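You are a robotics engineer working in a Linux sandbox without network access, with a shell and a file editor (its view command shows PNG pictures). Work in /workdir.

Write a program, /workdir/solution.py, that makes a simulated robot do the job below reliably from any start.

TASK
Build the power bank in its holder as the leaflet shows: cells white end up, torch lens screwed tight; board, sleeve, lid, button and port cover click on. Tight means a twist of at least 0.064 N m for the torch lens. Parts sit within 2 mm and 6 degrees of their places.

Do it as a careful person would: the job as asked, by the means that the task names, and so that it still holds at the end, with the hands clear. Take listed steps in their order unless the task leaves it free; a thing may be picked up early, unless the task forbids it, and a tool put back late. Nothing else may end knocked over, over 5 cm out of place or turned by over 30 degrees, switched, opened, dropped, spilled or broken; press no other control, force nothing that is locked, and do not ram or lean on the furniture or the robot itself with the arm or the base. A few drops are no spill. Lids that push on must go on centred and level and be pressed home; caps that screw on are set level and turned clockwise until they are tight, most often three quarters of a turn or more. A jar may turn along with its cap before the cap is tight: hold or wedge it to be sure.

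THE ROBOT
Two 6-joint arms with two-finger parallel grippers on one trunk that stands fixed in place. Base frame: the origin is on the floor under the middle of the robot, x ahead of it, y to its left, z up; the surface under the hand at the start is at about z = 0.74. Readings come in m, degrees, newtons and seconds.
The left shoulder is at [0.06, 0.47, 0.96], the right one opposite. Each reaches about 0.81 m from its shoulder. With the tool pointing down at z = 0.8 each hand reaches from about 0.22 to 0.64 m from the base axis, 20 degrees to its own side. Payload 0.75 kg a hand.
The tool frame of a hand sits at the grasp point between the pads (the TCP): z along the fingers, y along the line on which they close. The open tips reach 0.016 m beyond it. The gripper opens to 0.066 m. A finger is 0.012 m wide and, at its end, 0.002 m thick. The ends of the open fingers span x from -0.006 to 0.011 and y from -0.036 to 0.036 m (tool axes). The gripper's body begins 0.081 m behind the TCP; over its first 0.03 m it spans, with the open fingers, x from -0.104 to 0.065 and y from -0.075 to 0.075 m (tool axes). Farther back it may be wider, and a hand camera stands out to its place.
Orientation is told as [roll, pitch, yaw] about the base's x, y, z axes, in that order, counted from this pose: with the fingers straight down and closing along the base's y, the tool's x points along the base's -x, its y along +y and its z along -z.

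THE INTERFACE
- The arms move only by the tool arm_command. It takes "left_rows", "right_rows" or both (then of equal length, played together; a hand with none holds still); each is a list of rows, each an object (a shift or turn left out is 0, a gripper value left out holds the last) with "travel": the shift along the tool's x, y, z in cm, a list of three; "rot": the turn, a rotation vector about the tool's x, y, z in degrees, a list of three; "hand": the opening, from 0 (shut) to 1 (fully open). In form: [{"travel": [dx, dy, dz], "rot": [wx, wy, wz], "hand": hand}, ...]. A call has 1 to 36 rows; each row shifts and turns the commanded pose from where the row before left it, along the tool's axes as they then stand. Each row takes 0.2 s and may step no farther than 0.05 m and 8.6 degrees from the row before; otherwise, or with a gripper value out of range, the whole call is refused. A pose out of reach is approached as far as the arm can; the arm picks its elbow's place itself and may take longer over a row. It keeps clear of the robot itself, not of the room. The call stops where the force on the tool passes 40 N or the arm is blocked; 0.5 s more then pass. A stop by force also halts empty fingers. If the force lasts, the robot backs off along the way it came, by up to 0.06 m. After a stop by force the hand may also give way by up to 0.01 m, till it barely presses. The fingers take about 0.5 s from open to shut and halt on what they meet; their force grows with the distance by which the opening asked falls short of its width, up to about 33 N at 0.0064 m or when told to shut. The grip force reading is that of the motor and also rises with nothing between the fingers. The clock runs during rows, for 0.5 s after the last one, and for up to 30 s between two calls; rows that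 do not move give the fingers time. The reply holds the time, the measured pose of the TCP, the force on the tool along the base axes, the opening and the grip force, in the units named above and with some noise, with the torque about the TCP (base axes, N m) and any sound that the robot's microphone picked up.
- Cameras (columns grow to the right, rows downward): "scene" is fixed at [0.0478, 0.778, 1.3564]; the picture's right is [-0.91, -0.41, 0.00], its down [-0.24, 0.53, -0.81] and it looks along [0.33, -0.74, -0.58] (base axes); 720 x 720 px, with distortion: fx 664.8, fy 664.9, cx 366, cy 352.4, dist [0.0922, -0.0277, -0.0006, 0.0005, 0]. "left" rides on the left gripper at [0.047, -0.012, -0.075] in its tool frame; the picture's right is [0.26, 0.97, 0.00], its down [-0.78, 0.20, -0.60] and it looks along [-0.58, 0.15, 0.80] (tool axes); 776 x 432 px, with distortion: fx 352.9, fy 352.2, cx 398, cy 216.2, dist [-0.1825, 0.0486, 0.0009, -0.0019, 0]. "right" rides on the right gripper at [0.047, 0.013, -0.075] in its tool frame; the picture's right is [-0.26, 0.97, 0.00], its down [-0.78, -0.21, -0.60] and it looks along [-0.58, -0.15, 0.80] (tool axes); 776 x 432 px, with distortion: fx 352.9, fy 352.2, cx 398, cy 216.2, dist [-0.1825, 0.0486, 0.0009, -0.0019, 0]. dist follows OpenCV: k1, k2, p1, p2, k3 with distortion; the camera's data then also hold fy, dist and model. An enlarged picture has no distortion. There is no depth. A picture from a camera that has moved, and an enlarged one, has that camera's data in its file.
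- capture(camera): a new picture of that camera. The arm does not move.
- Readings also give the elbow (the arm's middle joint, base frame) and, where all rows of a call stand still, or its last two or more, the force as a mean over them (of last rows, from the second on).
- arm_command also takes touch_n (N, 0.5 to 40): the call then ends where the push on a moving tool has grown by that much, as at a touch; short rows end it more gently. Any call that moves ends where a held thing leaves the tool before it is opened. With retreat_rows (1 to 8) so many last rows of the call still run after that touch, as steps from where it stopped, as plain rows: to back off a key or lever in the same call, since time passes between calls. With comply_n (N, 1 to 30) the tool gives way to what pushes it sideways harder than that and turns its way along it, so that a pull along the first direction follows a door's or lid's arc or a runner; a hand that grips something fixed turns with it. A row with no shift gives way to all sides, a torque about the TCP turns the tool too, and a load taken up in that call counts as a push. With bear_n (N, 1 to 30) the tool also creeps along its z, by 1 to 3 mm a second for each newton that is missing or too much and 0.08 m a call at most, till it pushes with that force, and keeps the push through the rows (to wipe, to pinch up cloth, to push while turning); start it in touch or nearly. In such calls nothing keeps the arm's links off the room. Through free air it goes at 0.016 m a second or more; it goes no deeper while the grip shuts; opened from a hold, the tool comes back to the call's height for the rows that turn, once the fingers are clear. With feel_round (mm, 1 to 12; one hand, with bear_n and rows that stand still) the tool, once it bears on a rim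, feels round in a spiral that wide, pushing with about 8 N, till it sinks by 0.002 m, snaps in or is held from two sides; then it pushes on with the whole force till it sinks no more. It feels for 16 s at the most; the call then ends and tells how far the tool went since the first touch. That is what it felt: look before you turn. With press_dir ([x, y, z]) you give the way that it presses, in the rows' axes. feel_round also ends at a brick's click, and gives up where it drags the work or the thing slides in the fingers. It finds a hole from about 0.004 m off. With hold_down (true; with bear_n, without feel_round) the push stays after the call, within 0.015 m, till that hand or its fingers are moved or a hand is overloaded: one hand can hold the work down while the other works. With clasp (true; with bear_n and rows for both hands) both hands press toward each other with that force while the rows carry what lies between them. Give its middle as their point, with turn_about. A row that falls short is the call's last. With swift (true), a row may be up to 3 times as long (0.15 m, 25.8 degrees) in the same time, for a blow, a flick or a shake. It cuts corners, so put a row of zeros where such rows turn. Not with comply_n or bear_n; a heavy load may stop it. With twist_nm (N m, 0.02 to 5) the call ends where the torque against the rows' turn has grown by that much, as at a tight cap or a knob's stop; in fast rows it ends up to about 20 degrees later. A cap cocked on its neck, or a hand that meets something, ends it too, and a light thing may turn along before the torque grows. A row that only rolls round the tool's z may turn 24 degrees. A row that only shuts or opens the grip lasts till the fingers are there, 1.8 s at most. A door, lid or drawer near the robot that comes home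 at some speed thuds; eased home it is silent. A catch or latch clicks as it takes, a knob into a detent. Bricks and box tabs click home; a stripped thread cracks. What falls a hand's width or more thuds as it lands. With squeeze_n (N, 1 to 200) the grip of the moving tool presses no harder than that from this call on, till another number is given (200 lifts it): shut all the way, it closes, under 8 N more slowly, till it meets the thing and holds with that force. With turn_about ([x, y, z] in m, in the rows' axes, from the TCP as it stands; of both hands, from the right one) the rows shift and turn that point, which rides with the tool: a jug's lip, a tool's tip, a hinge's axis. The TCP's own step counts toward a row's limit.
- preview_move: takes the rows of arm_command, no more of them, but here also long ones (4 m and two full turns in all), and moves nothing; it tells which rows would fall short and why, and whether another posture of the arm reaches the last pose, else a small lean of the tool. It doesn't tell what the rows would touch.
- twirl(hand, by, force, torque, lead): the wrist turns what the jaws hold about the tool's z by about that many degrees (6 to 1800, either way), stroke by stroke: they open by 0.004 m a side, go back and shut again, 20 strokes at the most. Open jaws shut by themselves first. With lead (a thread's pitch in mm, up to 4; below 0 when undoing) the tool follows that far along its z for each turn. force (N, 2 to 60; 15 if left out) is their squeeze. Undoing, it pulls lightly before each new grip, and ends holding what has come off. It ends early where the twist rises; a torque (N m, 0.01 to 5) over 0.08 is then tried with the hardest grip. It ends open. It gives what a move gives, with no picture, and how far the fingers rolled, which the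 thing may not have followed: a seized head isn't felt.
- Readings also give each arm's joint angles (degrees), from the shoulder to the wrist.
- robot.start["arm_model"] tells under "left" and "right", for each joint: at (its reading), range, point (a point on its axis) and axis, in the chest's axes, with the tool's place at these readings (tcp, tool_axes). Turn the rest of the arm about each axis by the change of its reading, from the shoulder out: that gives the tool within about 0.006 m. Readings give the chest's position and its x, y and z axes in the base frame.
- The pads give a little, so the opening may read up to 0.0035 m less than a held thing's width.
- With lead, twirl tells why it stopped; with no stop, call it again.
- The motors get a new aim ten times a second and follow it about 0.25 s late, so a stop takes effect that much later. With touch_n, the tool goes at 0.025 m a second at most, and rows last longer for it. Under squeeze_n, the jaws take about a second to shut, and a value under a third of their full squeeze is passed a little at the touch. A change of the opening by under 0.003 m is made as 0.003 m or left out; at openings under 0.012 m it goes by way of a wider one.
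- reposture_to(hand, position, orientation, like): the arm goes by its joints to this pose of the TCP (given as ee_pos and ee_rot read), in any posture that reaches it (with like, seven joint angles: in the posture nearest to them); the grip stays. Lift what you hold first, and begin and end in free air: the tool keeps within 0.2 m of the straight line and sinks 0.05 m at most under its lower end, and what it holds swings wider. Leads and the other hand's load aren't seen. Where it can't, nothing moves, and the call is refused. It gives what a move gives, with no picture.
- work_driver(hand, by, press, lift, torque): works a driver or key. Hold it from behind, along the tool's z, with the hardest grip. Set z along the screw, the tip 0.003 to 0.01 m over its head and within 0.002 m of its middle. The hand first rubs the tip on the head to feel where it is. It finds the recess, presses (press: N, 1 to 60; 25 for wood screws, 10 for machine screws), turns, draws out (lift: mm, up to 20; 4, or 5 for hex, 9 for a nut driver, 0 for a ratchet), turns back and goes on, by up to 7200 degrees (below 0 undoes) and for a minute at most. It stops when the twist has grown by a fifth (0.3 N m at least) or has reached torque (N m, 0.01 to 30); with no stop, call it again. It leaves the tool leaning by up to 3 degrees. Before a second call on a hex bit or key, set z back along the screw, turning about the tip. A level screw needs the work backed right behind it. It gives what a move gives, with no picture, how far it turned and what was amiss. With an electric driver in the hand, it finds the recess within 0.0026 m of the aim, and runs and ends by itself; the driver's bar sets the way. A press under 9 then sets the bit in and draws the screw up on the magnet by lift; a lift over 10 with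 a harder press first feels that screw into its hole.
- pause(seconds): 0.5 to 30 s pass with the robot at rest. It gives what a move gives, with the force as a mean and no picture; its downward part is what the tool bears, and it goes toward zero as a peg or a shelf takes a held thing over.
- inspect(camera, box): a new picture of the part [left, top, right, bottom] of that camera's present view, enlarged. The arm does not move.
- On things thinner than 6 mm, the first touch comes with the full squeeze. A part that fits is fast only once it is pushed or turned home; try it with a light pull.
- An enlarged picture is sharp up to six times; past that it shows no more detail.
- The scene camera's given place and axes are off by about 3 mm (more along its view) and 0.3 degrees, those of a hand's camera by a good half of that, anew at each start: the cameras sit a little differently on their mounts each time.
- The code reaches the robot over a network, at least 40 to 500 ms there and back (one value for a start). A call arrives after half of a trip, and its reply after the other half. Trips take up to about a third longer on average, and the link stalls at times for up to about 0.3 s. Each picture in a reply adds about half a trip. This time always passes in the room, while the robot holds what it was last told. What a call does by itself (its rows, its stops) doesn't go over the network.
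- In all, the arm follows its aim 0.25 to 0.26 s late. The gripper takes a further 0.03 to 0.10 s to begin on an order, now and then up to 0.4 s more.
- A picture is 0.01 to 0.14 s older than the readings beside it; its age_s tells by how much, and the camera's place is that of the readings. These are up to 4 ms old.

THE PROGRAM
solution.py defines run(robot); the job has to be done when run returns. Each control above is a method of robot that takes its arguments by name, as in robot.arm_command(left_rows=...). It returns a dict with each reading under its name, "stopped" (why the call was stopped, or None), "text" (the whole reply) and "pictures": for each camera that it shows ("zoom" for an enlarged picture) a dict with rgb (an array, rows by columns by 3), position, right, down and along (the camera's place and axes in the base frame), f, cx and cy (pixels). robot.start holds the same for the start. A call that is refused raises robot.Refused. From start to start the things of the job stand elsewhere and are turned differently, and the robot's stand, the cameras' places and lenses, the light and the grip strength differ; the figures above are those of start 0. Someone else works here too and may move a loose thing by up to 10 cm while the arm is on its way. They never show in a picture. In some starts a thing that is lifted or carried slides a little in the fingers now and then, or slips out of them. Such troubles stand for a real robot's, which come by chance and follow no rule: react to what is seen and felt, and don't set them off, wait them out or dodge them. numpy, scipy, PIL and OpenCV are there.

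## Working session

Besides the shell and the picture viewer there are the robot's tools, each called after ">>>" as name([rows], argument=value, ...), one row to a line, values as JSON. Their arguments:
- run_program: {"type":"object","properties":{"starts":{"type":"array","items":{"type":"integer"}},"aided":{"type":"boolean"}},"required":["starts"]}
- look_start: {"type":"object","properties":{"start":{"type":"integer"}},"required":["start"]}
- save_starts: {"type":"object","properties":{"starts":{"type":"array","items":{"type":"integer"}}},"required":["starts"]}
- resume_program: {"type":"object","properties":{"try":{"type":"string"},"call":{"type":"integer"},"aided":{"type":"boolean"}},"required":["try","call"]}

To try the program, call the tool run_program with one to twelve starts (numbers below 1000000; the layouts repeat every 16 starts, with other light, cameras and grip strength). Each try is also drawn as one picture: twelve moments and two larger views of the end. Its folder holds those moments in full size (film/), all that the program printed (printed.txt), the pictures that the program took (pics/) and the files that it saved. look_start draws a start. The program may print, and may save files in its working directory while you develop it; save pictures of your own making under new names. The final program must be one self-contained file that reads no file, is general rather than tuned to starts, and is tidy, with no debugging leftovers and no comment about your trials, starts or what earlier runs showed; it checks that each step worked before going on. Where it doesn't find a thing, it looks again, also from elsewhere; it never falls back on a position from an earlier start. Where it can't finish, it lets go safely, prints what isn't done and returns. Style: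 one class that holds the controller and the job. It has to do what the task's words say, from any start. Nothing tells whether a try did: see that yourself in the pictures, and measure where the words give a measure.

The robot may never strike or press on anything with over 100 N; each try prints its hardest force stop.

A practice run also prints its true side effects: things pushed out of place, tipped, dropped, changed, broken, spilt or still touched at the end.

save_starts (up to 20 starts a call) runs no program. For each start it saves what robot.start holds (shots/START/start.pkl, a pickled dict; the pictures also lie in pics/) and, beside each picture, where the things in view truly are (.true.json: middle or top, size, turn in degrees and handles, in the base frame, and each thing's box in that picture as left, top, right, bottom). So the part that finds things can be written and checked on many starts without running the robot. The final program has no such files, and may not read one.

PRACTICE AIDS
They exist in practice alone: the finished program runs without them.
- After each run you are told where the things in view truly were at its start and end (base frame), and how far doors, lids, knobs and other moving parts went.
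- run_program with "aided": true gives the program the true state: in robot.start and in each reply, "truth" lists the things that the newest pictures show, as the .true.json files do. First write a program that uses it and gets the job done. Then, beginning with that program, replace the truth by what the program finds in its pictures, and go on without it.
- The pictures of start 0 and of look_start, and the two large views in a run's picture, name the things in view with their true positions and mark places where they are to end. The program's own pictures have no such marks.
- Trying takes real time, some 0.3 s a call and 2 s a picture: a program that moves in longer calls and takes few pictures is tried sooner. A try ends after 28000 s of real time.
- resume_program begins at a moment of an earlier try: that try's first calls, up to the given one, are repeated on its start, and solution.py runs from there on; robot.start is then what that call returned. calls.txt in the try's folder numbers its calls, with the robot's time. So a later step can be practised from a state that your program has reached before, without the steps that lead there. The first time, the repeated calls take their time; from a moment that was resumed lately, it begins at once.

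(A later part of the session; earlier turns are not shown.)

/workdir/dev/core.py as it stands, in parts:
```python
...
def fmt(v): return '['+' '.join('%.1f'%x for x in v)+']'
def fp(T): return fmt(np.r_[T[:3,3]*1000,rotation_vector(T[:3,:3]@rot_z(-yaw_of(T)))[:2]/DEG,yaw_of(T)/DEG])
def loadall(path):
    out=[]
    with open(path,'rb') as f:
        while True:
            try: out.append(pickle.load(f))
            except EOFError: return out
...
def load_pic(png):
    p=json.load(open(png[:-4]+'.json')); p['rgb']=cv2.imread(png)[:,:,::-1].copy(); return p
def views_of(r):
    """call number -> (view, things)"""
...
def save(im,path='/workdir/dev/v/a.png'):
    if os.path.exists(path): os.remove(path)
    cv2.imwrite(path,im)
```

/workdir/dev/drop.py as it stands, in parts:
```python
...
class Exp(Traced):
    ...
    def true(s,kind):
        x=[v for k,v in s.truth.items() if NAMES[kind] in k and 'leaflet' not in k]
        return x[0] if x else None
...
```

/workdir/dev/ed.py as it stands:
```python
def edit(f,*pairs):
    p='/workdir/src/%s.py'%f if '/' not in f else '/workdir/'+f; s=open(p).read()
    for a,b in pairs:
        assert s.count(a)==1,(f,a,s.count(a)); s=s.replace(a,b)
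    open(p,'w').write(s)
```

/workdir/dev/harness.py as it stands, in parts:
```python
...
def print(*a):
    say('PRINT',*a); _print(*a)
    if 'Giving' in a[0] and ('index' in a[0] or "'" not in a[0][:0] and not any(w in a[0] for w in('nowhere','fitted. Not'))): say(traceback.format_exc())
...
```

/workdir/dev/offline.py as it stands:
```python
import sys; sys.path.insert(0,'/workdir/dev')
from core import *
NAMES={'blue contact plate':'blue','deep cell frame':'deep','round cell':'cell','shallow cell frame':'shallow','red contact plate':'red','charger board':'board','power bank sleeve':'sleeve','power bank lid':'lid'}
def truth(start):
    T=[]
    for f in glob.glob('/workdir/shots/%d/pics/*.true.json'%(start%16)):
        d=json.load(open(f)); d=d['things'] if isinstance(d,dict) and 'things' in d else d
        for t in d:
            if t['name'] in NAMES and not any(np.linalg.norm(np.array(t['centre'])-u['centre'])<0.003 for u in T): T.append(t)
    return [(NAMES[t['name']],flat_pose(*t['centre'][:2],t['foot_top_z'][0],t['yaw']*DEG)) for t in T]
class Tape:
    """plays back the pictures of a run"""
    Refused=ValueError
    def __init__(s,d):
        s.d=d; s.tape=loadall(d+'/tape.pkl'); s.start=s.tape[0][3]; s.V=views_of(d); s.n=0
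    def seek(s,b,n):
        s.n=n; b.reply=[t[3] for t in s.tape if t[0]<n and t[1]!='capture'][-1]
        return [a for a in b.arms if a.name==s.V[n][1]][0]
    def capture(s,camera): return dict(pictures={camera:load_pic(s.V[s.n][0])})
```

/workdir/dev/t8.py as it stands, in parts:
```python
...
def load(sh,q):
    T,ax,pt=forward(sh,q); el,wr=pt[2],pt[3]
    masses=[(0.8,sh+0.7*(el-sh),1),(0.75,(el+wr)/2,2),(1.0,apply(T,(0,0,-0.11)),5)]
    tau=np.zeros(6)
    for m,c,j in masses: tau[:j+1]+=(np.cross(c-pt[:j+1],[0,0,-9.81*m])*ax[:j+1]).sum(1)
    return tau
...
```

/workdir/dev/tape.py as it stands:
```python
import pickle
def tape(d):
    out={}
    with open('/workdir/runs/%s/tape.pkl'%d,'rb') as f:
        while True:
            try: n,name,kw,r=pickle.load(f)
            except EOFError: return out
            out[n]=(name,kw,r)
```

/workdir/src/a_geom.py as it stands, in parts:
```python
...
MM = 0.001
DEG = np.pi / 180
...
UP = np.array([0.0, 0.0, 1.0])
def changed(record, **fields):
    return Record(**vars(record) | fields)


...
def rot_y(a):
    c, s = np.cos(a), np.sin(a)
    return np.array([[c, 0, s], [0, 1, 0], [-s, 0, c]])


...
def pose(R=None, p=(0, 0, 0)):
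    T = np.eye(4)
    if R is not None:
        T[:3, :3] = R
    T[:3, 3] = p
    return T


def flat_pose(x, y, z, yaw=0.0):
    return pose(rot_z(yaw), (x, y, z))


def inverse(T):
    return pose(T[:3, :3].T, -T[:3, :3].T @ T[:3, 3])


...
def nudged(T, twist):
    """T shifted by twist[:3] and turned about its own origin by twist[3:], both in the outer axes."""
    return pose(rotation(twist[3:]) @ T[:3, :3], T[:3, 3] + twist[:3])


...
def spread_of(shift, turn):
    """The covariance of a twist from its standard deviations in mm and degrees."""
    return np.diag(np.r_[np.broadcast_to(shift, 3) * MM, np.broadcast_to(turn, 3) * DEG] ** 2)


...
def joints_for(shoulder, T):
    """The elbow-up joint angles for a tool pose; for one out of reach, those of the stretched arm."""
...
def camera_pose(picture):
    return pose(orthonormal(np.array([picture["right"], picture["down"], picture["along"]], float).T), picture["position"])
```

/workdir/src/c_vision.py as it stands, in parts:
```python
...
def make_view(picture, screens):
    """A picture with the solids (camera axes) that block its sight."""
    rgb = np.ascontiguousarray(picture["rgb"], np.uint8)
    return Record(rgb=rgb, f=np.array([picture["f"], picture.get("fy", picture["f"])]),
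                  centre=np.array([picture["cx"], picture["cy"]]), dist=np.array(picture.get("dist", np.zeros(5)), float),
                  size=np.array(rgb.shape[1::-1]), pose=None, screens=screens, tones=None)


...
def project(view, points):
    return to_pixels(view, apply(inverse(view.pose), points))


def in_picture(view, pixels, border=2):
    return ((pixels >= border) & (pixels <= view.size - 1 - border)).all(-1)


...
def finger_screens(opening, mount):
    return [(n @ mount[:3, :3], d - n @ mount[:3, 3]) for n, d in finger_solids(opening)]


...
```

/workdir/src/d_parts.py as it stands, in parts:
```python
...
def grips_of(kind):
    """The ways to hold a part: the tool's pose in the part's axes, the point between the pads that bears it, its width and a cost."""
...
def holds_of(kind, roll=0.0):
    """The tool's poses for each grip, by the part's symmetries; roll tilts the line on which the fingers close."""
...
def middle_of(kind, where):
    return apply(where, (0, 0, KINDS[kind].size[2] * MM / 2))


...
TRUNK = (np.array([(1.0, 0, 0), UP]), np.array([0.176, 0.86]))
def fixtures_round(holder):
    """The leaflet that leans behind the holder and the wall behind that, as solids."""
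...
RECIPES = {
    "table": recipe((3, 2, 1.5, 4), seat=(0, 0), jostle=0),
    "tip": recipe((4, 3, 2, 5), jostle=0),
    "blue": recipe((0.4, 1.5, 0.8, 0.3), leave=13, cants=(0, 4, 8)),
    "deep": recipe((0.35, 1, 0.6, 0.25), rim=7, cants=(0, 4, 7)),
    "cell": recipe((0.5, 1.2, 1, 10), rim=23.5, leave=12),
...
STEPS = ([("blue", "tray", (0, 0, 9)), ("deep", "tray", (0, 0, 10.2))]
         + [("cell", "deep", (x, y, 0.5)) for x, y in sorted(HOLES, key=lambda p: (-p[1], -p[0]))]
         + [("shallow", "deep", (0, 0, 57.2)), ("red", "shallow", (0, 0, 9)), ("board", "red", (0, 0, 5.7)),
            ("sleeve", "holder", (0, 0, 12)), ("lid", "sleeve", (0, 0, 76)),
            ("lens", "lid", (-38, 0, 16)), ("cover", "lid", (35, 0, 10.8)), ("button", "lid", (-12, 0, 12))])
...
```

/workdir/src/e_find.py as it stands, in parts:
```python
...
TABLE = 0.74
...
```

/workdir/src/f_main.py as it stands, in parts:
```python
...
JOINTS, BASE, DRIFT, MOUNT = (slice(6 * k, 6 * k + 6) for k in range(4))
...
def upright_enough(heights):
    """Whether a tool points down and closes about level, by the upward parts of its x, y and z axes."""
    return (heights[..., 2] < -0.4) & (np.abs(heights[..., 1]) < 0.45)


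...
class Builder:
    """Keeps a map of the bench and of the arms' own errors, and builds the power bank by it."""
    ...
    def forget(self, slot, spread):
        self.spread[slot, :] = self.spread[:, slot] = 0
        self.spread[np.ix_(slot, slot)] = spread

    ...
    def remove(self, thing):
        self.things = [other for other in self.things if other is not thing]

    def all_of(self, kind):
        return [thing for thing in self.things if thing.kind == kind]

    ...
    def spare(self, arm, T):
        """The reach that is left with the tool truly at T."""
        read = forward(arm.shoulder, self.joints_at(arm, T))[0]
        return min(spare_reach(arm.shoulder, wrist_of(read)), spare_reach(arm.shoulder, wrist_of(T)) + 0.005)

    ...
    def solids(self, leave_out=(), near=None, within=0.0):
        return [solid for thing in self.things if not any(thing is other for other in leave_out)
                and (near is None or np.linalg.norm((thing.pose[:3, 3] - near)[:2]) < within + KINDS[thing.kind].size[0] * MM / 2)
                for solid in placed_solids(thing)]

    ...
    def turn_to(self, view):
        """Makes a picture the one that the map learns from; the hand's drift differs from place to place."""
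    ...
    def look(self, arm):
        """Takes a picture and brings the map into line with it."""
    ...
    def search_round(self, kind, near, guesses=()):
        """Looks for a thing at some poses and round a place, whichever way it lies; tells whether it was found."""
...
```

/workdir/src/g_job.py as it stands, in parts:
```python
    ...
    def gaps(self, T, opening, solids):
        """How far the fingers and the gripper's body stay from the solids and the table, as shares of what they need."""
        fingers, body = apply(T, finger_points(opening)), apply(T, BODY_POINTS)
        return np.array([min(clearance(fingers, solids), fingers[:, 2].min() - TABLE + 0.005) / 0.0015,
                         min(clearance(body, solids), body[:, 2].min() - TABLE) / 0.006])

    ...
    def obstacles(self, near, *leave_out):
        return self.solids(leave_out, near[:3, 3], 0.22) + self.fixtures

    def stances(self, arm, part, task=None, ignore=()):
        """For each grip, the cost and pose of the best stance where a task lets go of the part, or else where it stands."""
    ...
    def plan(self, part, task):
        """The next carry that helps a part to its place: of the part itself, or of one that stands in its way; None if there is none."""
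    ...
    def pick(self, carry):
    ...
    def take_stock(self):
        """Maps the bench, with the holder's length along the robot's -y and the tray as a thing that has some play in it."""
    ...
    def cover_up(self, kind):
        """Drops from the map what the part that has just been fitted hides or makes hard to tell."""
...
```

View /tmp/a188.png

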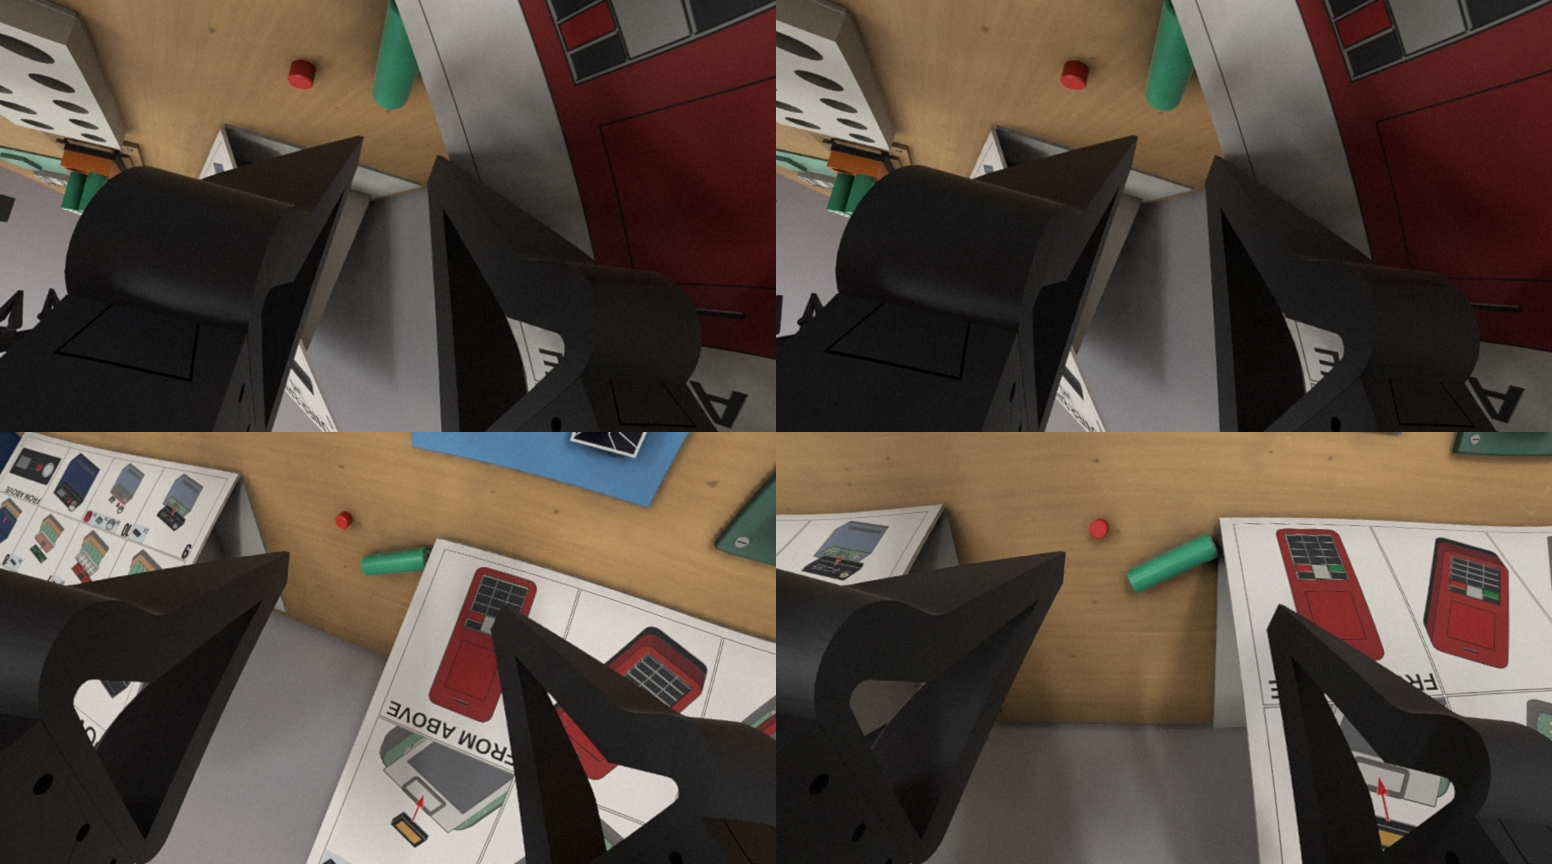

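View /tmp/a187.png

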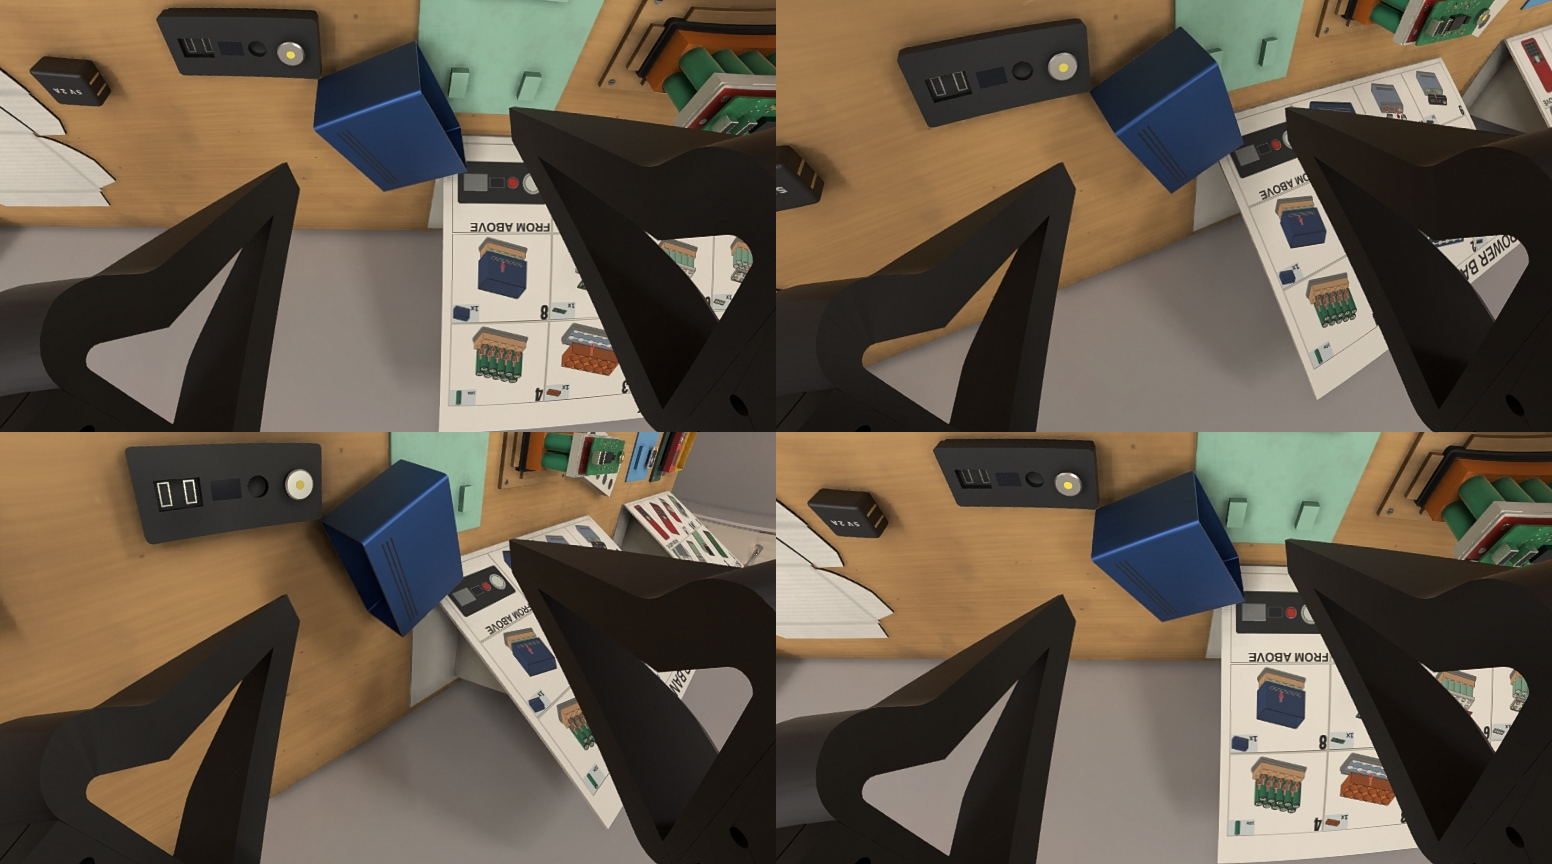

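```bash
cd /workdir && cat dev/p1.py; cat dev/late.py; ls shots | head -30; f=$(find shots -name '*.true.json' | head -1); echo $f; head -c 700 $f; echo; python3 - <<'E'
import json,glob,collections
rows=collections.defaultdict(dict)
for f in sorted(glob.glob('/workdir/shots/**/*.true.json',recursive=True)):
    d=json.load(open(f))
    if isinstance(d,dict): d=d.get('things') or [x for v in d.values() if isinstance(v,list) for x in v]
    s=f.split('/')[3]
    for x in d:
        if isinstance(x,dict): rows[s][x['name']]=x
for s,r in list(rows.items())[:16]:
    print(s,[(n,x.get('centre'),x.get('size'),x.get('yaw'),x.get('tilt')) for n,x in r.items() if 'leaflet' in n or 'holder' in n or 'mended' in n])
E
python3 - <<'E'
import sys; sys.path.insert(0,'/workdir/dev')
from tape import tape
t=tape('041_start160'); seen={}
for n,(name,kw,r) in t.items():
    tr=r.get('truth') or []
    if isinstance(tr,dict): tr=tr.get('things') or [x for v in tr.values() if isinstance(v,list) for x in v]
    for x in tr:
        if isinstance(x,dict): seen.setdefault(x['name'],x)
for n,x in seen.items(): print(n,x.get('centre'),x.get('size'),x.get('yaw'),x.get('tilt'))
E
```

```text
import sys,time; sys.path.insert(0,'/workdir/dev')
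from offline import *
def world(s):
    Builder.anchor=lambda *a:None; b=Builder(Record(start=pickle.load(open('/workdir/shots/%d/start.pkl'%s,'rb'))))
    T=truth(s); d={k:P for k,P in T}; H=d['red'][:2,3]+(0.04,0.165)
    h=b.add_thing('holder',flat_pose(*H,TABLE,-np.pi/2),np.eye(6)); b.fixtures+=fixtures_round(h.pose); h.shape=BARE_HOLDER; b.add_thing('tray',h.pose,np.eye(6)).built=True
    for k,P in T: b.add_thing(k,P,np.eye(6))
    for k,p in(('lid',(0.45,-0.42)),('lens',(0.3,0.4)),('cover',(0.3,0.45)),('button',(0.25,0.4))): b.add_thing(k,flat_pose(*p,TABLE,0.5),np.eye(6))
    rel=PLAN-H; b.bare=(rel[...,0]>-0.21)&(rel[...,0]<0.11)&~((rel[...,0]<0.1)&(np.abs(rel[...,1]+0.165)<0.08))
    return b
if __name__=='__main__':
  for s in map(int,sys.argv[1:]):
    b=world(s); out=[]; c0=time.process_time()
    for kind,base,at in STEPS:
        if not any(not t.built for t in b.all_of(kind)): continue
        task=Record(base=b.all_of(base)[0],offset=pose(None,np.array(at)*MM),**vars(RECIPES[kind])); part=b.loose_parts(kind,task)[0]; txt=kind[:3]
        for hop in range(9):
            c=b.plan(part,task)
            if not c: txt+=' NONE'; c=Record(task=task,part=part)
            else: txt+=' %s%.0f/%.0f'%(c.arm.name[0].upper(),c.grip.lean/DEG,c.cost)+('c%.0f'%(c.task.cant/DEG) if c.task.cant else '')+('*' if not c.grip.precise else '')+(c.part.kind[:3] if c.part is not part else '')
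            c.part.pose=b.goal(c.task)
            if c.task.base: break
        part.built=True
        if kind!='cell' or 'NONE' in txt or hop: out.append(txt)
    print(s,'|'.join(out),'cpu %.0f'%(time.process_time()-c0),flush=True)
STEPS=[s for s in STEPS if s[0] in('sleeve','lid','lens','cover','button')]
CAP[0]=760
0
1
10
11
12
13
14
15
2
3
4
5
6
7
8
9
shots/3/pics/000_scene.true.json
{"time_s": 0.0, "things": [{"name": "blue contact plate", "centre": [0.335, -0.127, 0.752], "size": [0.106, 0.043, 0.002], "yaw": -83.0, "tilt": 0, "foot_top_z": [0.751, 0.753], "box": [396, 284, 438, 336]}, {"name": "deep cell frame", "centre": [0.363, 0.258, 0.752], "size": [0.107, 0.044, 0.024], "yaw": -174.0, "tilt": 0, "foot_top_z": [0.74, 0.764], "box": [235, 493, 350, 561]}, {"name": "round cell", "centre": [0.485, 0.394, 0.772], "size": [0.018, 0.018, 0.065], "yaw": 17.0, "tilt": 0, "foot_top_z": [0.74, 0.805], "box": [94, 571, 130, 627]}, {"name": "round cell", "centre": [0.507, 0.291, 0.776], "size": [0.018, 0.018, 0.065], "yaw": -90.0, "tilt": 0, "foot_top_z": [0.744, 0.809], "box
0 []
1 []
10 []
11 []
12 []
13 []
14 []
15 []
2 []
3 []
4 []
5 []
6 []
7 []
8 []
9 []
blue contact plate [0.34, -0.058, 0.752] [0.106, 0.043, 0.002] -89.0 0
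deep cell frame [0.35, 0.19, 0.752] [0.107, 0.044, 0.024] -177.0 0
round cell [0.535, 0.416, 0.776] [0.018, 0.018, 0.065] -88.0 0
shallow cell frame [0.323, -0.335, 0.746] [0.107, 0.044, 0.011] -71.0 0
red contact plate [0.428, -0.056, 0.756] [0.1, 0.038, 0.01] -89.0 0
charger board [0.516, -0.054, 0.754] [0.096, 0.038, 0.014] -89.0 0
power bank sleeve [0.536, -0.285, 0.781] [0.114, 0.051, 0.082] 13.0 0
power bank lid [0.422, -0.218, 0.751] [0.114, 0.051, 0.022] 78.0 0
power button [0.297, 0.278, 0.745] [0.013, 0.013, 0.01] -91.0 0
```

>>> save_starts(starts=[187,188])

```text
shots/187: start.pkl, pics/000_scene.true.json, pics/000_right.true.json, pics/000_left.true.json
shots/188: start.pkl, pics/000_scene.true.json, pics/000_right.true.json, pics/000_left.true.json
```

```bash
cd /workdir && cat dev/offline.py; sed -n 1,200p src/a_geom.py | grep -n -A14 "def finger_points\|^BODY\|def clearance\|def placed_solids"; grep -n -A12 "def placed_solids\|def clearance" src/*.py | head -60; cat runs/043_start188/pics/653_left.json | head -c 900; grep -n "def make_view" -A22 src/c_vision.py; grep -n "def project" -A14 src/*.py
```

```text
import sys; sys.path.insert(0,'/workdir/dev')
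from core import *
NAMES={'blue contact plate':'blue','deep cell frame':'deep','round cell':'cell','shallow cell frame':'shallow','red contact plate':'red','charger board':'board','power bank sleeve':'sleeve','power bank lid':'lid'}
def truth(start):
    T=[]
    for f in glob.glob('/workdir/shots/%d/pics/*.true.json'%(start%16)):
        d=json.load(open(f)); d=d['things'] if isinstance(d,dict) and 'things' in d else d
        for t in d:
            if t['name'] in NAMES and not any(np.linalg.norm(np.array(t['centre'])-u['centre'])<0.003 for u in T): T.append(t)
    return [(NAMES[t['name']],flat_pose(*t['centre'][:2],t['foot_top_z'][0],t['yaw']*DEG)) for t in T]
class Tape:
    """plays back the pictures of a run"""
    Refused=ValueError
    def __init__(s,d):
        s.d=d; s.tape=loadall(d+'/tape.pkl'); s.start=s.tape[0][3]; s.V=views_of(d); s.n=0
    def seek(s,b,n):
        s.n=n; b.reply=[t[3] for t in s.tape if t[0]<n and t[1]!='capture'][-1]
        return [a for a in b.arms if a.name==s.V[n][1]][0]
    def capture(s,camera): return dict(pictures={camera:load_pic(s.V[s.n][0])})
src/c_vision.py:53:def placed_solids(body, grow=0.0):
src/c_vision.py-54-    R, p = body.pose[:3, :3], body.pose[:3, 3]
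src/c_vision.py-55-    return [(s.normals @ R.T, s.offsets + grow + s.normals @ R.T @ p) for s in body.shape if s.kind == "solid"]
src/c_vision.py-56-
src/c_vision.py-57-
src/c_vision.py:58:def clearance(points, solids):
src/c_vision.py-59-    """About how far the nearest point stays from the solids; below 0 where one is inside."""
src/c_vision.py-60-    return min([(points @ normals.T - offsets).max(1).min() for normals, offsets in solids], default=1.0)
src/c_vision.py-61-
src/c_vision.py-62-
src/c_vision.py-63-def blocked(points, eye, solids):
src/c_vision.py-64-    """Whether the line from each point to the eye passes through one of the convex solids."""
src/c_vision.py-65-    hidden = np.zeros(len(points), bool)
src/c_vision.py-66-    for normals, offsets in solids:
src/c_vision.py-67-        start, end = points @ normals.T - offsets, normals @ eye - offsets
src/c_vision.py-68-        near = ~((start > 0) & (end > 0)).any(1) & ~hidden
src/c_vision.py-69-        if near.any():
src/c_vision.py-70-            start = start[near]
{"position": [0.5722, 0.4745, 0.9916], "right": [-0.0153, 0.9998, 0.011], "down": [0.8638, 0.0077, 0.5039], "along": [0.5037, 0.0172, -0.8637], "f": 352.9, "cx": 398.0, "cy": 216.2, "fy": 352.2, "dist": [-0.1825, 0.0486, 0.0009, -0.0019, 0], "model": "radial", "age_s": 0.097}9:def make_view(picture, screens):
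10-    """A picture with the solids (camera axes) that block its sight."""
11-    rgb = np.ascontiguousarray(picture["rgb"], np.uint8)
12-    return Record(rgb=rgb, f=np.array([picture["f"], picture.get("fy", picture["f"])]),
13-                  centre=np.array([picture["cx"], picture["cy"]]), dist=np.array(picture.get("dist", np.zeros(5)), float),
14-                  size=np.array(rgb.shape[1::-1]), pose=None, screens=screens, tones=None)
15-
16-
17-def to_pixels(view, local):
18-    """Pixels of points in the camera's axes; those outside the lens's field land far outside the picture."""
19-    xy = local[..., :2] / np.maximum(local[..., 2:], 1e-4)
20-    x, y = xy[..., 0], xy[..., 1]
21-    k1, k2, p1, p2, k3 = view.dist
22-    r = np.minimum(x * x + y * y, 3.0)
23-    gain = 1 + r * (k1 + r * (k2 + r * k3))
24-    bent = np.stack([x * gain + 2 * p1 * x * y + p2 * (r + 2 * x * x), y * gain + p1 * (r + 2 * y * y) + 2 * p2 * x * y], -1)
25-    return np.clip(bent * view.f + view.centre, -9999, 9999)
26-
27-
28-def to_rays(view, pixels):
29-    """The directions of pixels in the camera's axes."""
30-    rays = np.concatenate([(pixels - view.centre) / view.f, np.ones(pixels.shape[:-1] + (1,))], -1)
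31-    for _ in range(12):
src/c_vision.py:36:def project(view, points):
src/c_vision.py-37-    return to_pixels(view, apply(inverse(view.pose), points))
src/c_vision.py-38-
src/c_vision.py-39-
src/c_vision.py-40-def in_picture(view, pixels, border=2):
src/c_vision.py-41-    return ((pixels >= border) & (pixels <= view.size - 1 - border)).all(-1)
src/c_vision.py-42-
src/c_vision.py-43-
src/c_vision.py-44-def sample(image, pixels):
src/c_vision.py-45-    flat = pixels.reshape(-1, 2).astype(np.float32)
src/c_vision.py-46-    columns = 512
src/c_vision.py-47-    grid = np.zeros((-(-len(flat) // columns) * columns or columns, 2), np.float32)
src/c_vision.py-48-    grid[:len(flat)] = flat
src/c_vision.py-49-    out = cv2.remap(image, grid.reshape(-1, columns, 2), None, cv2.INTER_LINEAR, borderMode=cv2.BORDER_REPLICATE)
src/c_vision.py-50-    return out.reshape(len(grid), -1)[:len(flat)].reshape(pixels.shape[:-1] + image.shape[2:])
```

```bash
cd /workdir && cat dev/core.py | head -50; cat > /tmp/ov.py <<'E'
import sys; sys.path.insert(0,'/workdir/dev')
from offline import *
from PIL import Image,ImageDraw
d='/workdir/runs/039_start156'
V=views_of(d); vs=loadall(d+'/views.pkl')
H=np.array([0.478,0.1,0.74])
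def quad(foot,y0,y1,top=0.27): return np.array([(foot,y0,0),(foot,y1,0),(foot+top*np.tan(30*DEG),y1,top),(foot+top*np.tan(30*DEG),y0,top),(foot,y0,0)])+H
out=[]
for n,arm,cam,w,mount,things in vs:
    if arm!='left' or n not in V: continue
    v=make_view(load_pic(V[n][0]),[]); v.pose=cam
    p=project(v,H+np.array([[0.127,0.41,0]]))
    if in_picture(v,p,60).all() and p[0,1]<200: out.append((n,v))
print([n for n,_ in out])
im=Image.new('RGB',(776*2,432*2))
for k,(n,v) in enumerate([out[i] for i in np.linspace(0,len(out)-1,4).astype(int)]):
    I=Image.fromarray(v.rgb); D=ImageDraw.Draw(I)
    for q in (quad(0.114,-0.218,0.218),quad(0.127,0.41,0.83)):
        P=np.vstack([np.linspace(a,b,60) for a,b in zip(q,q[1:])])
        for x,y in project(v,P): D.ellipse((x-1,y-1,x+1,y+1),fill=(255,0,255))
    im.paste(I,(776*(k%2),432*(k//2)))
im.save('/tmp/ov.png')
E
python3 /tmp/ov.py
```

```text
import glob,os,sys,json,pickle
for _f in ['src/a_geom.py','src/b_shapes.py','src/c_vision.py','src/d_parts.py']+sorted(glob.glob('/workdir/src/e_*.py')):
    _p=os.path.join('/workdir',_f); exec(compile(open(_p).read(),_p,'exec'))
open('/tmp/main_all.py','w').write(open('/workdir/src/f_main.py').read()+open('/workdir/src/g_job.py').read())
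exec(compile(open('/tmp/main_all.py').read(),'/tmp/main_all.py','exec'))
sys.path.insert(0,'/workdir/dev')
from mont import mont
np.set_printoptions(suppress=True,precision=2,linewidth=200)
U6=np.r_[[1000]*3,[1/DEG]*3]
def fmt(v): return '['+' '.join('%.1f'%x for x in v)+']'
def fp(T): return fmt(np.r_[T[:3,3]*1000,rotation_vector(T[:3,:3]@rot_z(-yaw_of(T)))[:2]/DEG,yaw_of(T)/DEG])
def loadall(path):
    out=[]
    with open(path,'rb') as f:
        while True:
            try: out.append(pickle.load(f))
            except EOFError: return out
def rundir(r):
    c=sorted(glob.glob('/workdir/runs/%03d_*'%int(r))) if str(r).isdigit() else [r]
    return c[0]
def load_pic(png):
    p=json.load(open(png[:-4]+'.json')); p['rgb']=cv2.imread(png)[:,:,::-1].copy(); return p
def views_of(r):
    """call number -> (view, things)"""
    d=rundir(r); tape=loadall(d+'/tape.pkl'); shots=[t for t in tape if t[1] in('capture','inspect')]
    pngs=[p for p in sorted(glob.glob(d+'/pics/*.png'),key=lambda p:int(os.path.basename(p).split('_')[0])) if not os.path.basename(p).startswith('000')]
    pngs=pngs[len(pngs)-len(shots):] if len(pngs)>=len(shots) else pngs
    file={t[0]:p for t,p in zip(shots,pngs)}
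    out={}
    for n,name,P,w,mount,things in loadall(d+'/views.pkl'):
        if n in file: out[n]=(file[n],name,P,w,mount,things)
    return out
def open_view(rec):
    f,name,P,w,mount,things=rec
    v=make_view(load_pic(f),finger_screens(w,mount)); v.pose=P; v.name=name; v.width=w; v.mount=mount
    return v,[Record(kind=k,pose=T,shape=SHAPES[k],good=g,held=h) for k,T,g,h in things]
def overlay(v,things,scale=2,crop=None,label=''):
    im=np.clip(v.rgb,0,255).astype(np.uint8)[:,:,::-1]
    x0,y0,x1,y1=crop or (0,0,*v.size)
    im=cv2.resize(im[y0:y1,x0:x1],None,fx=scale,fy=scale,interpolation=cv2.INTER_CUBIC)
    for t in things:
        e=outline(v,changed(t,others=[s for o in things if o is not t for s in placed_solids(o)],green=[]))
        if e is None: continue
        col=(0,255,255) if getattr(t,'good',True) else (255,0,255)
        for p in ((e.pixels-(x0,y0)+0.5)*scale-0.5): cv2.circle(im,(int(round(p[0])),int(round(p[1]))),0 if scale<1.5 else 1,col,-1)
    cv2.putText(im,label,(4,16),0,0.55,(0,255,0),1)
    return im
def save(im,path='/workdir/dev/v/a.png'):
    if os.path.exists(path): os.remove(path)
    cv2.imwrite(path,im)
[12, 14, 20, 22, 337, 360, 747, 749]
```

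View /tmp/ov.png

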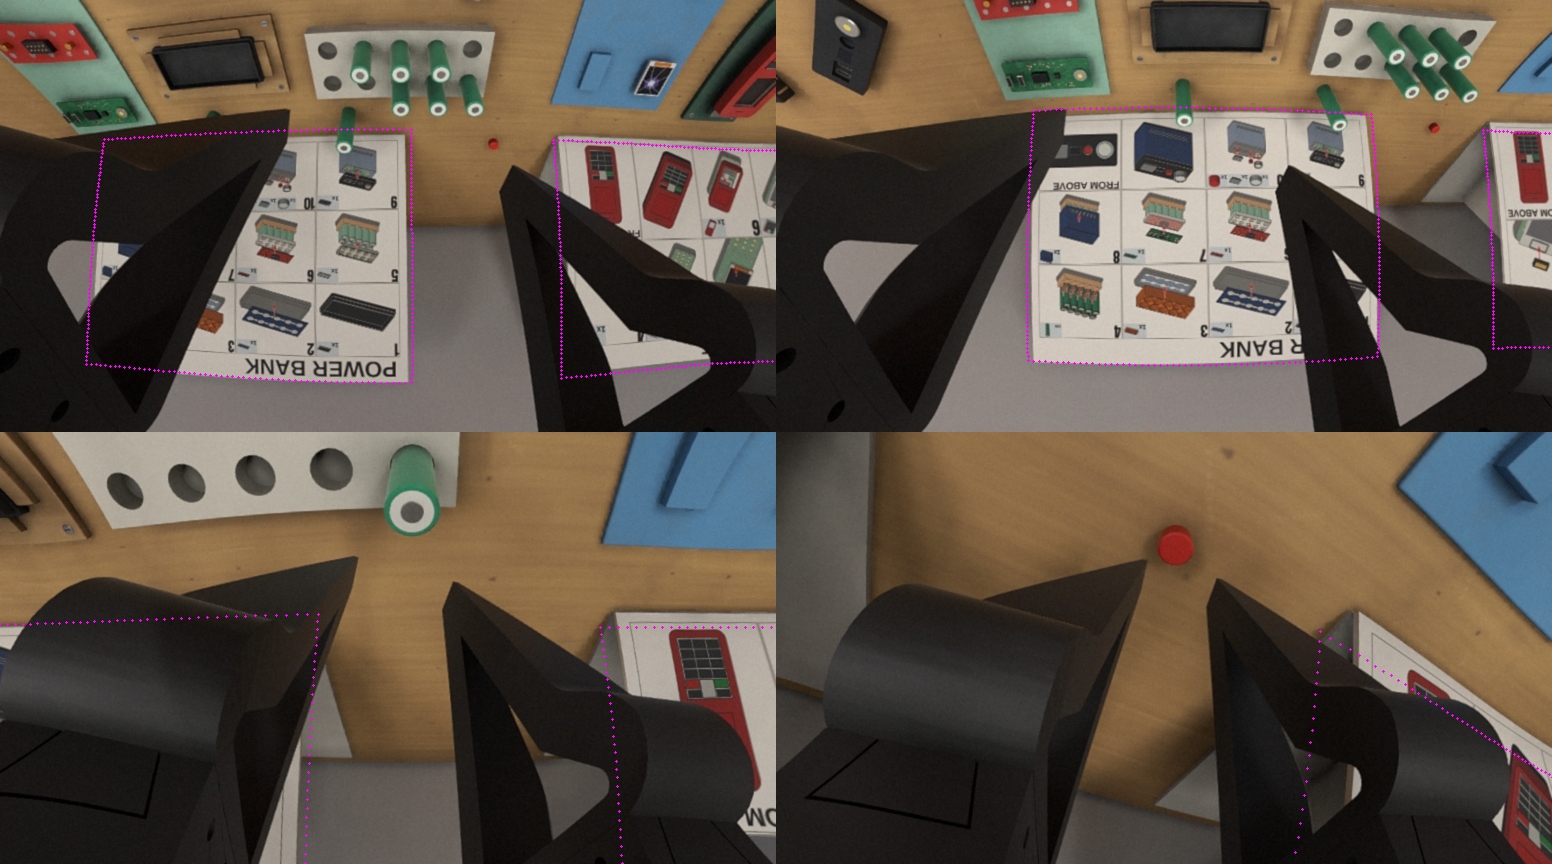

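```bash
cd /workdir && python3 - <<'E'
import sys; sys.path.insert(0,'/workdir/dev')
from ed import edit
edit('d_parts',('''    """The leaflet that leans behind the holder and the wall behind that, as solids."""''','''    """The leaflet that leans behind the holder, the one to the left of that and the wall behind both, as solids."""'''),
('''    leaflet = Record(kind="solid", normals=np.array([rot_y(30 * DEG) @ (-1, 0, 0), (0, 1, 0), (0, -1, 0), UP]),
                     offsets=np.array([-0.114 * np.cos(30 * DEG), 0.218, 0.218, 0.27]))
''','''    leaflets = [Record(kind="solid", normals=np.array([rot_y(30 * DEG) @ (-1, 0, 0), (0, 1, 0), (0, -1, 0), UP]),
                       offsets=np.array([-0.114 * np.cos(30 * DEG), left, -right, 0.27]))
                for left, right in ((0.218, -0.218), (0.83, 0.41))]
'''),('shape=[leaflet, wall]','shape=leaflets + [wall]'))
E
cat > dev/rep43.py <<'E'
import sys,time; sys.path.insert(0,'/workdir/dev')
from offline import *
s=int(sys.argv[1]); d='/workdir/runs/043_start%d'%s
pngs=[p for p in sorted(glob.glob(d+'/pics/*.png'),key=lambda p:int(os.path.basename(p).split('_')[0])) if not os.path.basename(p).startswith('000')]
Builder.anchor=lambda *a:None; Builder.make_room=lambda *a:None
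class R: start=pickle.load(open('/workdir/shots/%d/start.pkl'%s,'rb')); Refused=ValueError
b=Builder(R); Q=list(pngs[:22])
def picture(self,arm):
    f=Q.pop(0); assert arm.name in f,f
    pic=load_pic(f); view=make_view(pic,finger_screens(0.066,nudged(arm.mount,arm.error[MOUNT])))
    view.arm,view.read,view.wood=arm,camera_pose(pic)@inverse(arm.mount),arm.wood; self.turn_to(view); return view
Builder.picture=picture; Builder.view_from=lambda self,arm,goal:self.look(arm)
b.take_stock(); print([(t.kind,fp(t.pose)) for t in b.things if t.kind!='cell'])
order=[k for k,_,_ in STEPS]; kind={187:'sleeve',188:'cell'}[s]
for k,base,at in STEPS[:{187:15,188:11}[s]]:
    t=[x for x in b.all_of(k) if not x.built][0]; t.pose=b.all_of(base)[0].pose@pose(None,np.array(at)*MM); t.built=True; b.forget(t.slot,spread_of(2,2))
    b.cover_up(k)
b.remove([x for x in b.all_of(kind) if not x.built][0])
if s==187: Q[:]=pngs[-5:]; arm=b.arms[1]; near=flat_pose(0.652,-0.104,TABLE)
else: Q[:]=pngs[-10:-5]; arm=b.arms[0]; near=flat_pose(0.639,0.476,TABLE)
print(Q)
Builder.look_round=lambda self,p:[self.look(arm) for _ in range(5)]
print(b.search_round(kind,near)); t=b.things[-1]; print(t.kind,t.pose,middle_of(kind,t.pose)*1000)
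pickle.dump({k:v for k,v in b.__dict__.items() if k not in('robot','reply')},open('/tmp/b%d.pkl'%s,'wb'))
E
(python3 dev/rep43.py 187 > /tmp/o187 2>&1 &  python3 dev/rep43.py 188 > /tmp/o188 2>&1; wait); cat /tmp/o187 /tmp/o188; nproc
```

```text
[('deep', '[492.4 164.3 740.0 -0.1 0.2 114.8]'), ('blue', '[452.0 -28.6 750.6 0.1 0.2 89.8]'), ('red', '[540.1 -29.1 750.5 -0.1 0.7 89.6]'), ('holder', '[581.1 145.8 740.0 -0.0 -0.0 -90.4]'), ('shallow', '[452.5 -278.1 739.6 -0.1 -0.3 117.4]'), ('rack', '[613.8 324.8 740.0 -0.0 0.1 75.6]'), ('sleeve', '[720.6 -168.7 739.2 -0.0 0.4 2.3]'), ('lid', '[587.8 -223.7 739.2 -0.2 -0.2 -96.3]'), ('board', '[441.4 -152.6 739.8 0.2 -0.5 -59.9]'), ('lens', '[488.3 389.5 739.3 -0.5 0.4 0.8]'), ('button', '[501.1 335.3 740.0 0.0 -0.2 -0.4]'), ('cover', '[392.0 66.7 740.4 -1.8 1.4 157.5]'), ('tray', '[581.1 145.8 740.0 -0.0 -0.0 -90.4]')]
['/workdir/runs/043_start187/pics/621_right.png', '/workdir/runs/043_start187/pics/625_right.png', '/workdir/runs/043_start187/pics/628_right.png', '/workdir/runs/043_start187/pics/631_right.png', '/workdir/runs/043_start187/pics/634_right.png']
True
sleeve [[-0.9   0.13 -0.42  0.67]
 [-0.42  0.05  0.91 -0.15]
 [ 0.13  0.99  0.01  0.77]
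 [ 0.    0.    0.    1.  ]] [ 654.74 -111.41  773.25]
[('deep', '[362.2 84.2 739.7 -0.0 0.1 92.3]'), ('blue', '[348.9 -75.5 750.4 0.1 0.0 90.1]'), ('red', '[437.0 -75.5 750.3 0.0 0.3 90.1]'), ('holder', '[476.5 99.6 740.0 -0.0 0.0 -90.0]'), ('shallow', '[348.8 -225.6 739.7 -0.1 -0.4 85.1]'), ('rack', '[486.6 304.8 740.1 -0.0 -0.0 90.0]'), ('sleeve', '[636.1 -216.1 739.0 0.2 -0.4 118.6]'), ('lid', '[470.4 -290.9 739.3 -0.1 0.0 -47.5]'), ('board', '[524.5 -75.5 746.4 -0.1 -1.9 -90.0]'), ('lens', '[406.9 376.6 738.8 -0.3 0.5 0.4]'), ('button', '[605.0 425.9 739.5 -0.0 0.1 0.6]'), ('cover', '[389.4 328.7 739.8 -2.8 2.1 151.1]'), ('tray', '[476.5 99.6 740.0 -0.0 0.0 -90.0]')]
['/workdir/runs/043_start188/pics/641_left.png', '/workdir/runs/043_start188/pics/644_left.png', '/workdir/runs/043_start188/pics/650_left.png', '/workdir/runs/043_start188/pics/653_left.png', '/workdir/runs/043_start188/pics/657_left.png']
True
cell [[ 0.01  0.9  -0.44  0.65]
 [-0.01  0.44  0.9   0.45]
 [ 1.    0.    0.01  0.75]
 [ 0.    0.    0.    1.  ]] [639.22 477.18 747.54]
2
```

```bash
cd /workdir && cat > dev/pl43.py <<'E'
import sys,time; sys.path.insert(0,'/workdir/dev')
from offline import *
Builder.anchor=lambda *a:None
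def load(s):
    class R: start=pickle.load(open('/workdir/shots/%d/start.pkl'%s,'rb')); Refused=ValueError
    b=Builder(R); b.__dict__.update(pickle.load(open('/tmp/b%d.pkl'%s,'rb'))); b.fixtures=[TRUNK]+fixtures_round(b.all_of('holder')[0].pose)
    kind,base,at=STEPS[{187:15,188:11}[s]]
    return b,b.things[-1],changed(RECIPES[kind],kind=kind,base=b.all_of(base)[0],offset=pose(None,np.array(at)*MM))
def show(c):
    return c and '%s %s cost %.1f lean %.0f w %.1f toolz %s -> %s'%(c.part.kind,c.arm.name,c.cost,c.grip.lean/DEG,c.grip.width*1000,c.pick[:3,2],'HOME' if c.task.base else str(c.task.offset[:3,3])+str(c.task.offset[:3,2]))
if __name__=='__main__':
  for s in (187,188):
    b,part,task=load(s)
    for gap in (1,0.25):
        b.least_gap=gap; print('==',s,gap)
        for arm in b.arms:
            print(arm.name,[(round(g.lean/DEG),round(g.width*1000),round(c,1)) for g,(c,T) in zip(grips_of(part.kind),b.stances(arm,part)) if c<np.inf])
        c0=time.process_time(); print(show(b.plan(part,task)),time.process_time()-c0)
    if s==187:
        arm=b.arms[1]; solids=b.obstacles(part.pose,part)
        for g,holds in zip(grips_of('sleeve'),holds_of('sleeve')):
            for T in part.pose@holds:
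                if upright_enough(T[2]):
                    q=joints_for(arm.shoulder,T); print(round(g.lean/DEG),fmt(T[:3,3]*1000),T[:3,2],'spare %.0f'%(b.spare(arm,T)*1000),'q',fmt(q/DEG),b.gaps(T,g.opening,solids))
E
python3 dev/pl43.py
```

```text
== 187 1
left []
right []
None 1.145069528
== 187 0.25
left []
right []
None 1.1242998449999997
-48 [687.4 -50.3 763.4] [ 0.19 -0.64 -0.74] spare -215 q [42.9 82.2 11.2 -38.3 104.7 -79.0] [ 0.57 -0.5 ]
-40 [686.6 -49.2 761.9] [ 0.24 -0.73 -0.64] spare -227 q [44.4 83.7 11.2 -45.7 106.1 -79.0] [ 0.55 -0.68]
-32 [687.3 -47.9 770.3] [ 0.29 -0.79 -0.53] spare -238 q [45.6 84.6 11.2 -53.4 107.9 -79.9] [ 2.97 -0.9 ]
-32 [686.0 -48.4 760.4] [ 0.29 -0.79 -0.53] spare -242 q [45.6 85.3 11.2 -53.2 107.5 -79.2] [ 0.4  -2.55]
-24 [686.7 -47.3 768.7] [ 0.33 -0.85 -0.41] spare -254 q [46.6 86.4 11.2 -60.9 109.2 -80.3] [ 2.84 -4.46]
-24 [685.5 -47.8 758.8] [ 0.33 -0.85 -0.41] spare -260 q [46.6 87.1 11.2 -60.7 108.9 -79.7] [ 0.26 -6.11]
24 [587.2 -96.0 788.3] [ 0.33 -0.85 -0.41] spare -140 q [49.7 85.9 11.2 -60.1 112.1 100.9] [25.47  1.97]
24 [586.0 -96.4 778.4] [ 0.33 -0.85 -0.41] spare -145 q [49.8 86.7 11.2 -59.8 111.7 101.6] [18.87  0.32]
32 [588.0 -97.1 789.6] [ 0.29 -0.79 -0.53] spare -125 q [48.5 83.9 11.2 -52.7 110.7 101.4] [25.39  4.35]
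32 [586.7 -97.6 779.7] [ 0.29 -0.79 -0.53] spare -129 q [48.6 84.7 11.2 -52.4 110.2 102.1] [18.78  2.7 ]
40 [587.5 -99.0 780.8] [ 0.24 -0.73 -0.64] spare -115 q [47.1 82.9 11.2 -45.1 108.7 102.4] [18.79  5.11]
48 [588.4 -100.6 781.8] [ 0.19 -0.64 -0.74] spare -103 q [45.4 81.2 11.2 -37.7 107.0 102.4] [18.88  7.52]
-48 [586.4 -97.4 778.5] [ 0.19 -0.64 -0.74] spare -105 q [45.7 81.5 11.2 -37.6 107.0 -77.2] [18.88  7.13]
-40 [585.7 -96.3 777.1] [ 0.24 -0.73 -0.64] spare -117 q [47.4 83.2 11.2 -44.9 108.6 -77.2] [18.79  3.54]
-32 [586.3 -94.9 785.4] [ 0.29 -0.79 -0.53] spare -128 q [48.7 84.3 11.2 -52.5 110.7 -78.2] [25.39  1.62]
-32 [585.0 -95.4 775.5] [ 0.29 -0.79 -0.53] spare -131 q [48.8 85.1 11.2 -52.3 110.2 -77.4] [18.78 -0.03]
-24 [585.8 -94.3 783.8] [ 0.33 -0.85 -0.41] spare -143 q [49.9 86.3 11.2 -59.9 112.1 -78.7] [25.47 -1.93]
-24 [584.5 -94.8 773.9] [ 0.33 -0.85 -0.41] spare -148 q [49.9 87.1 11.2 -59.6 111.7 -78.0] [18.87 -3.58]
24 [688.2 -48.9 773.2] [ 0.33 -0.85 -0.41] spare -251 q [46.4 86.1 11.2 -61.0 109.2 99.3] [ 2.84 -1.06]
24 [686.9 -49.4 763.3] [ 0.33 -0.85 -0.41] spare -256 q [46.5 86.8 11.2 -60.8 108.9 100.0] [ 0.26 -2.2 ]
32 [688.9 -50.1 774.5] [ 0.29 -0.79 -0.53] spare -236 q [45.4 84.3 11.2 -53.5 107.9 99.8] [ 2.97 -0.45]
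32 [687.6 -50.6 764.6] [ 0.29 -0.79 -0.53] spare -239 q [45.4 85.0 11.2 -53.3 107.6 100.4] [ 0.4  -1.09]
40 [688.5 -51.9 765.7] [ 0.24 -0.73 -0.64] spare -225 q [44.1 83.4 11.2 -45.9 106.2 100.6] [ 0.55 -0.64]
48 [689.3 -53.5 766.6] [ 0.19 -0.64 -0.74] spare -213 q [42.6 82.0 11.2 -38.4 104.7 100.6] [ 0.57 -0.51]
-48 [621.4 -172.8 777.7] [-0.38  0.57 -0.73] spare -69 q [16.0 81.9 11.2 41.4 99.4 86.4] [6.31 6.54]
-40 [621.8 -174.0 776.3] [-0.4   0.66 -0.63] spare -77 q [14.3 83.8 11.2 48.9 99.9 85.2] [6.23 2.94]
-32 [623.3 -174.5 784.6] [-0.42  0.74 -0.52] spare -84 q [12.8 85.0 11.2 56.6 101.1 84.8] [9.89 1.03]
-32 [622.0 -175.0 774.7] [-0.42  0.74 -0.52] spare -87 q [12.7 85.8 11.2 56.4 100.6 84.0] [ 5.69 -0.62]
32 [723.7 -124.9 773.7] [-0.42  0.74 -0.52] spare -198 q [14.7 84.9 11.2 57.0 99.5 -94.1] [14.89  1.39]
32 [722.4 -125.4 763.8] [-0.42  0.74 -0.52] spare -202 q [14.7 85.6 11.2 56.9 99.1 -94.7] [ 8.29 -0.26]
40 [721.9 -123.9 764.9] [-0.4   0.66 -0.63] spare -191 q [16.0 83.9 11.2 49.3 98.5 -93.8] [8.28 2.16]
48 [721.2 -122.2 765.9] [-0.38  0.57 -0.73] spare -183 q [17.6 82.4 11.2 41.6 98.0 -92.7] [8.37 4.57]
-48 [722.4 -125.7 762.6] [-0.38  0.57 -0.73] spare -184 q [17.3 82.6 11.2 41.6 98.0 86.9] [8.37 4.02]
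-40 [722.7 -127.0 761.1] [-0.4   0.66 -0.63] spare -193 q [15.8 84.2 11.2 49.2 98.5 85.9] [8.28 0.42]
-32 [724.2 -127.5 769.5] [-0.42  0.74 -0.52] spare -201 q [14.5 85.2 11.2 56.9 99.5 85.5] [14.89 -1.49]
-32 [723.0 -128.0 759.6] [-0.42  0.74 -0.52] spare -205 q [14.5 86.0 11.2 56.8 99.1 84.9] [ 8.29 -3.14]
32 [622.7 -171.9 788.8] [-0.42  0.74 -0.52] spare -82 q [13.0 84.6 11.2 56.7 101.1 -94.8] [9.89 3.92]
32 [621.4 -172.4 778.9] [-0.42  0.74 -0.52] spare -85 q [13.0 85.5 11.2 56.5 100.6 -95.6] [5.69 2.27]
40 [620.9 -170.9 780.1] [-0.4   0.66 -0.63] spare -75 q [14.5 83.5 11.2 49.0 99.9 -94.4] [6.23 4.31]
48 [620.3 -169.2 781.0] [-0.38  0.57 -0.73] spare -67 q [16.4 81.7 11.2 41.5 99.4 -93.1] [6.31 5.82]
== 188 1
left [(-105, 18, np.float64(4.3))]
right []
cell left cost 31.6 lean -105 w 18.0 toolz [ 0.11  0.35 -0.93] -> [0.56 0.29 0.75][0. 1. 0.] 1.17017734
== 188 0.25
left [(-105, 18, np.float64(4.3))]
right []
cell left cost 31.6 lean -105 w 18.0 toolz [ 0.11  0.35 -0.93] -> [0.56 0.29 0.75][0. 1. 0.] 1.1779620459999993
```

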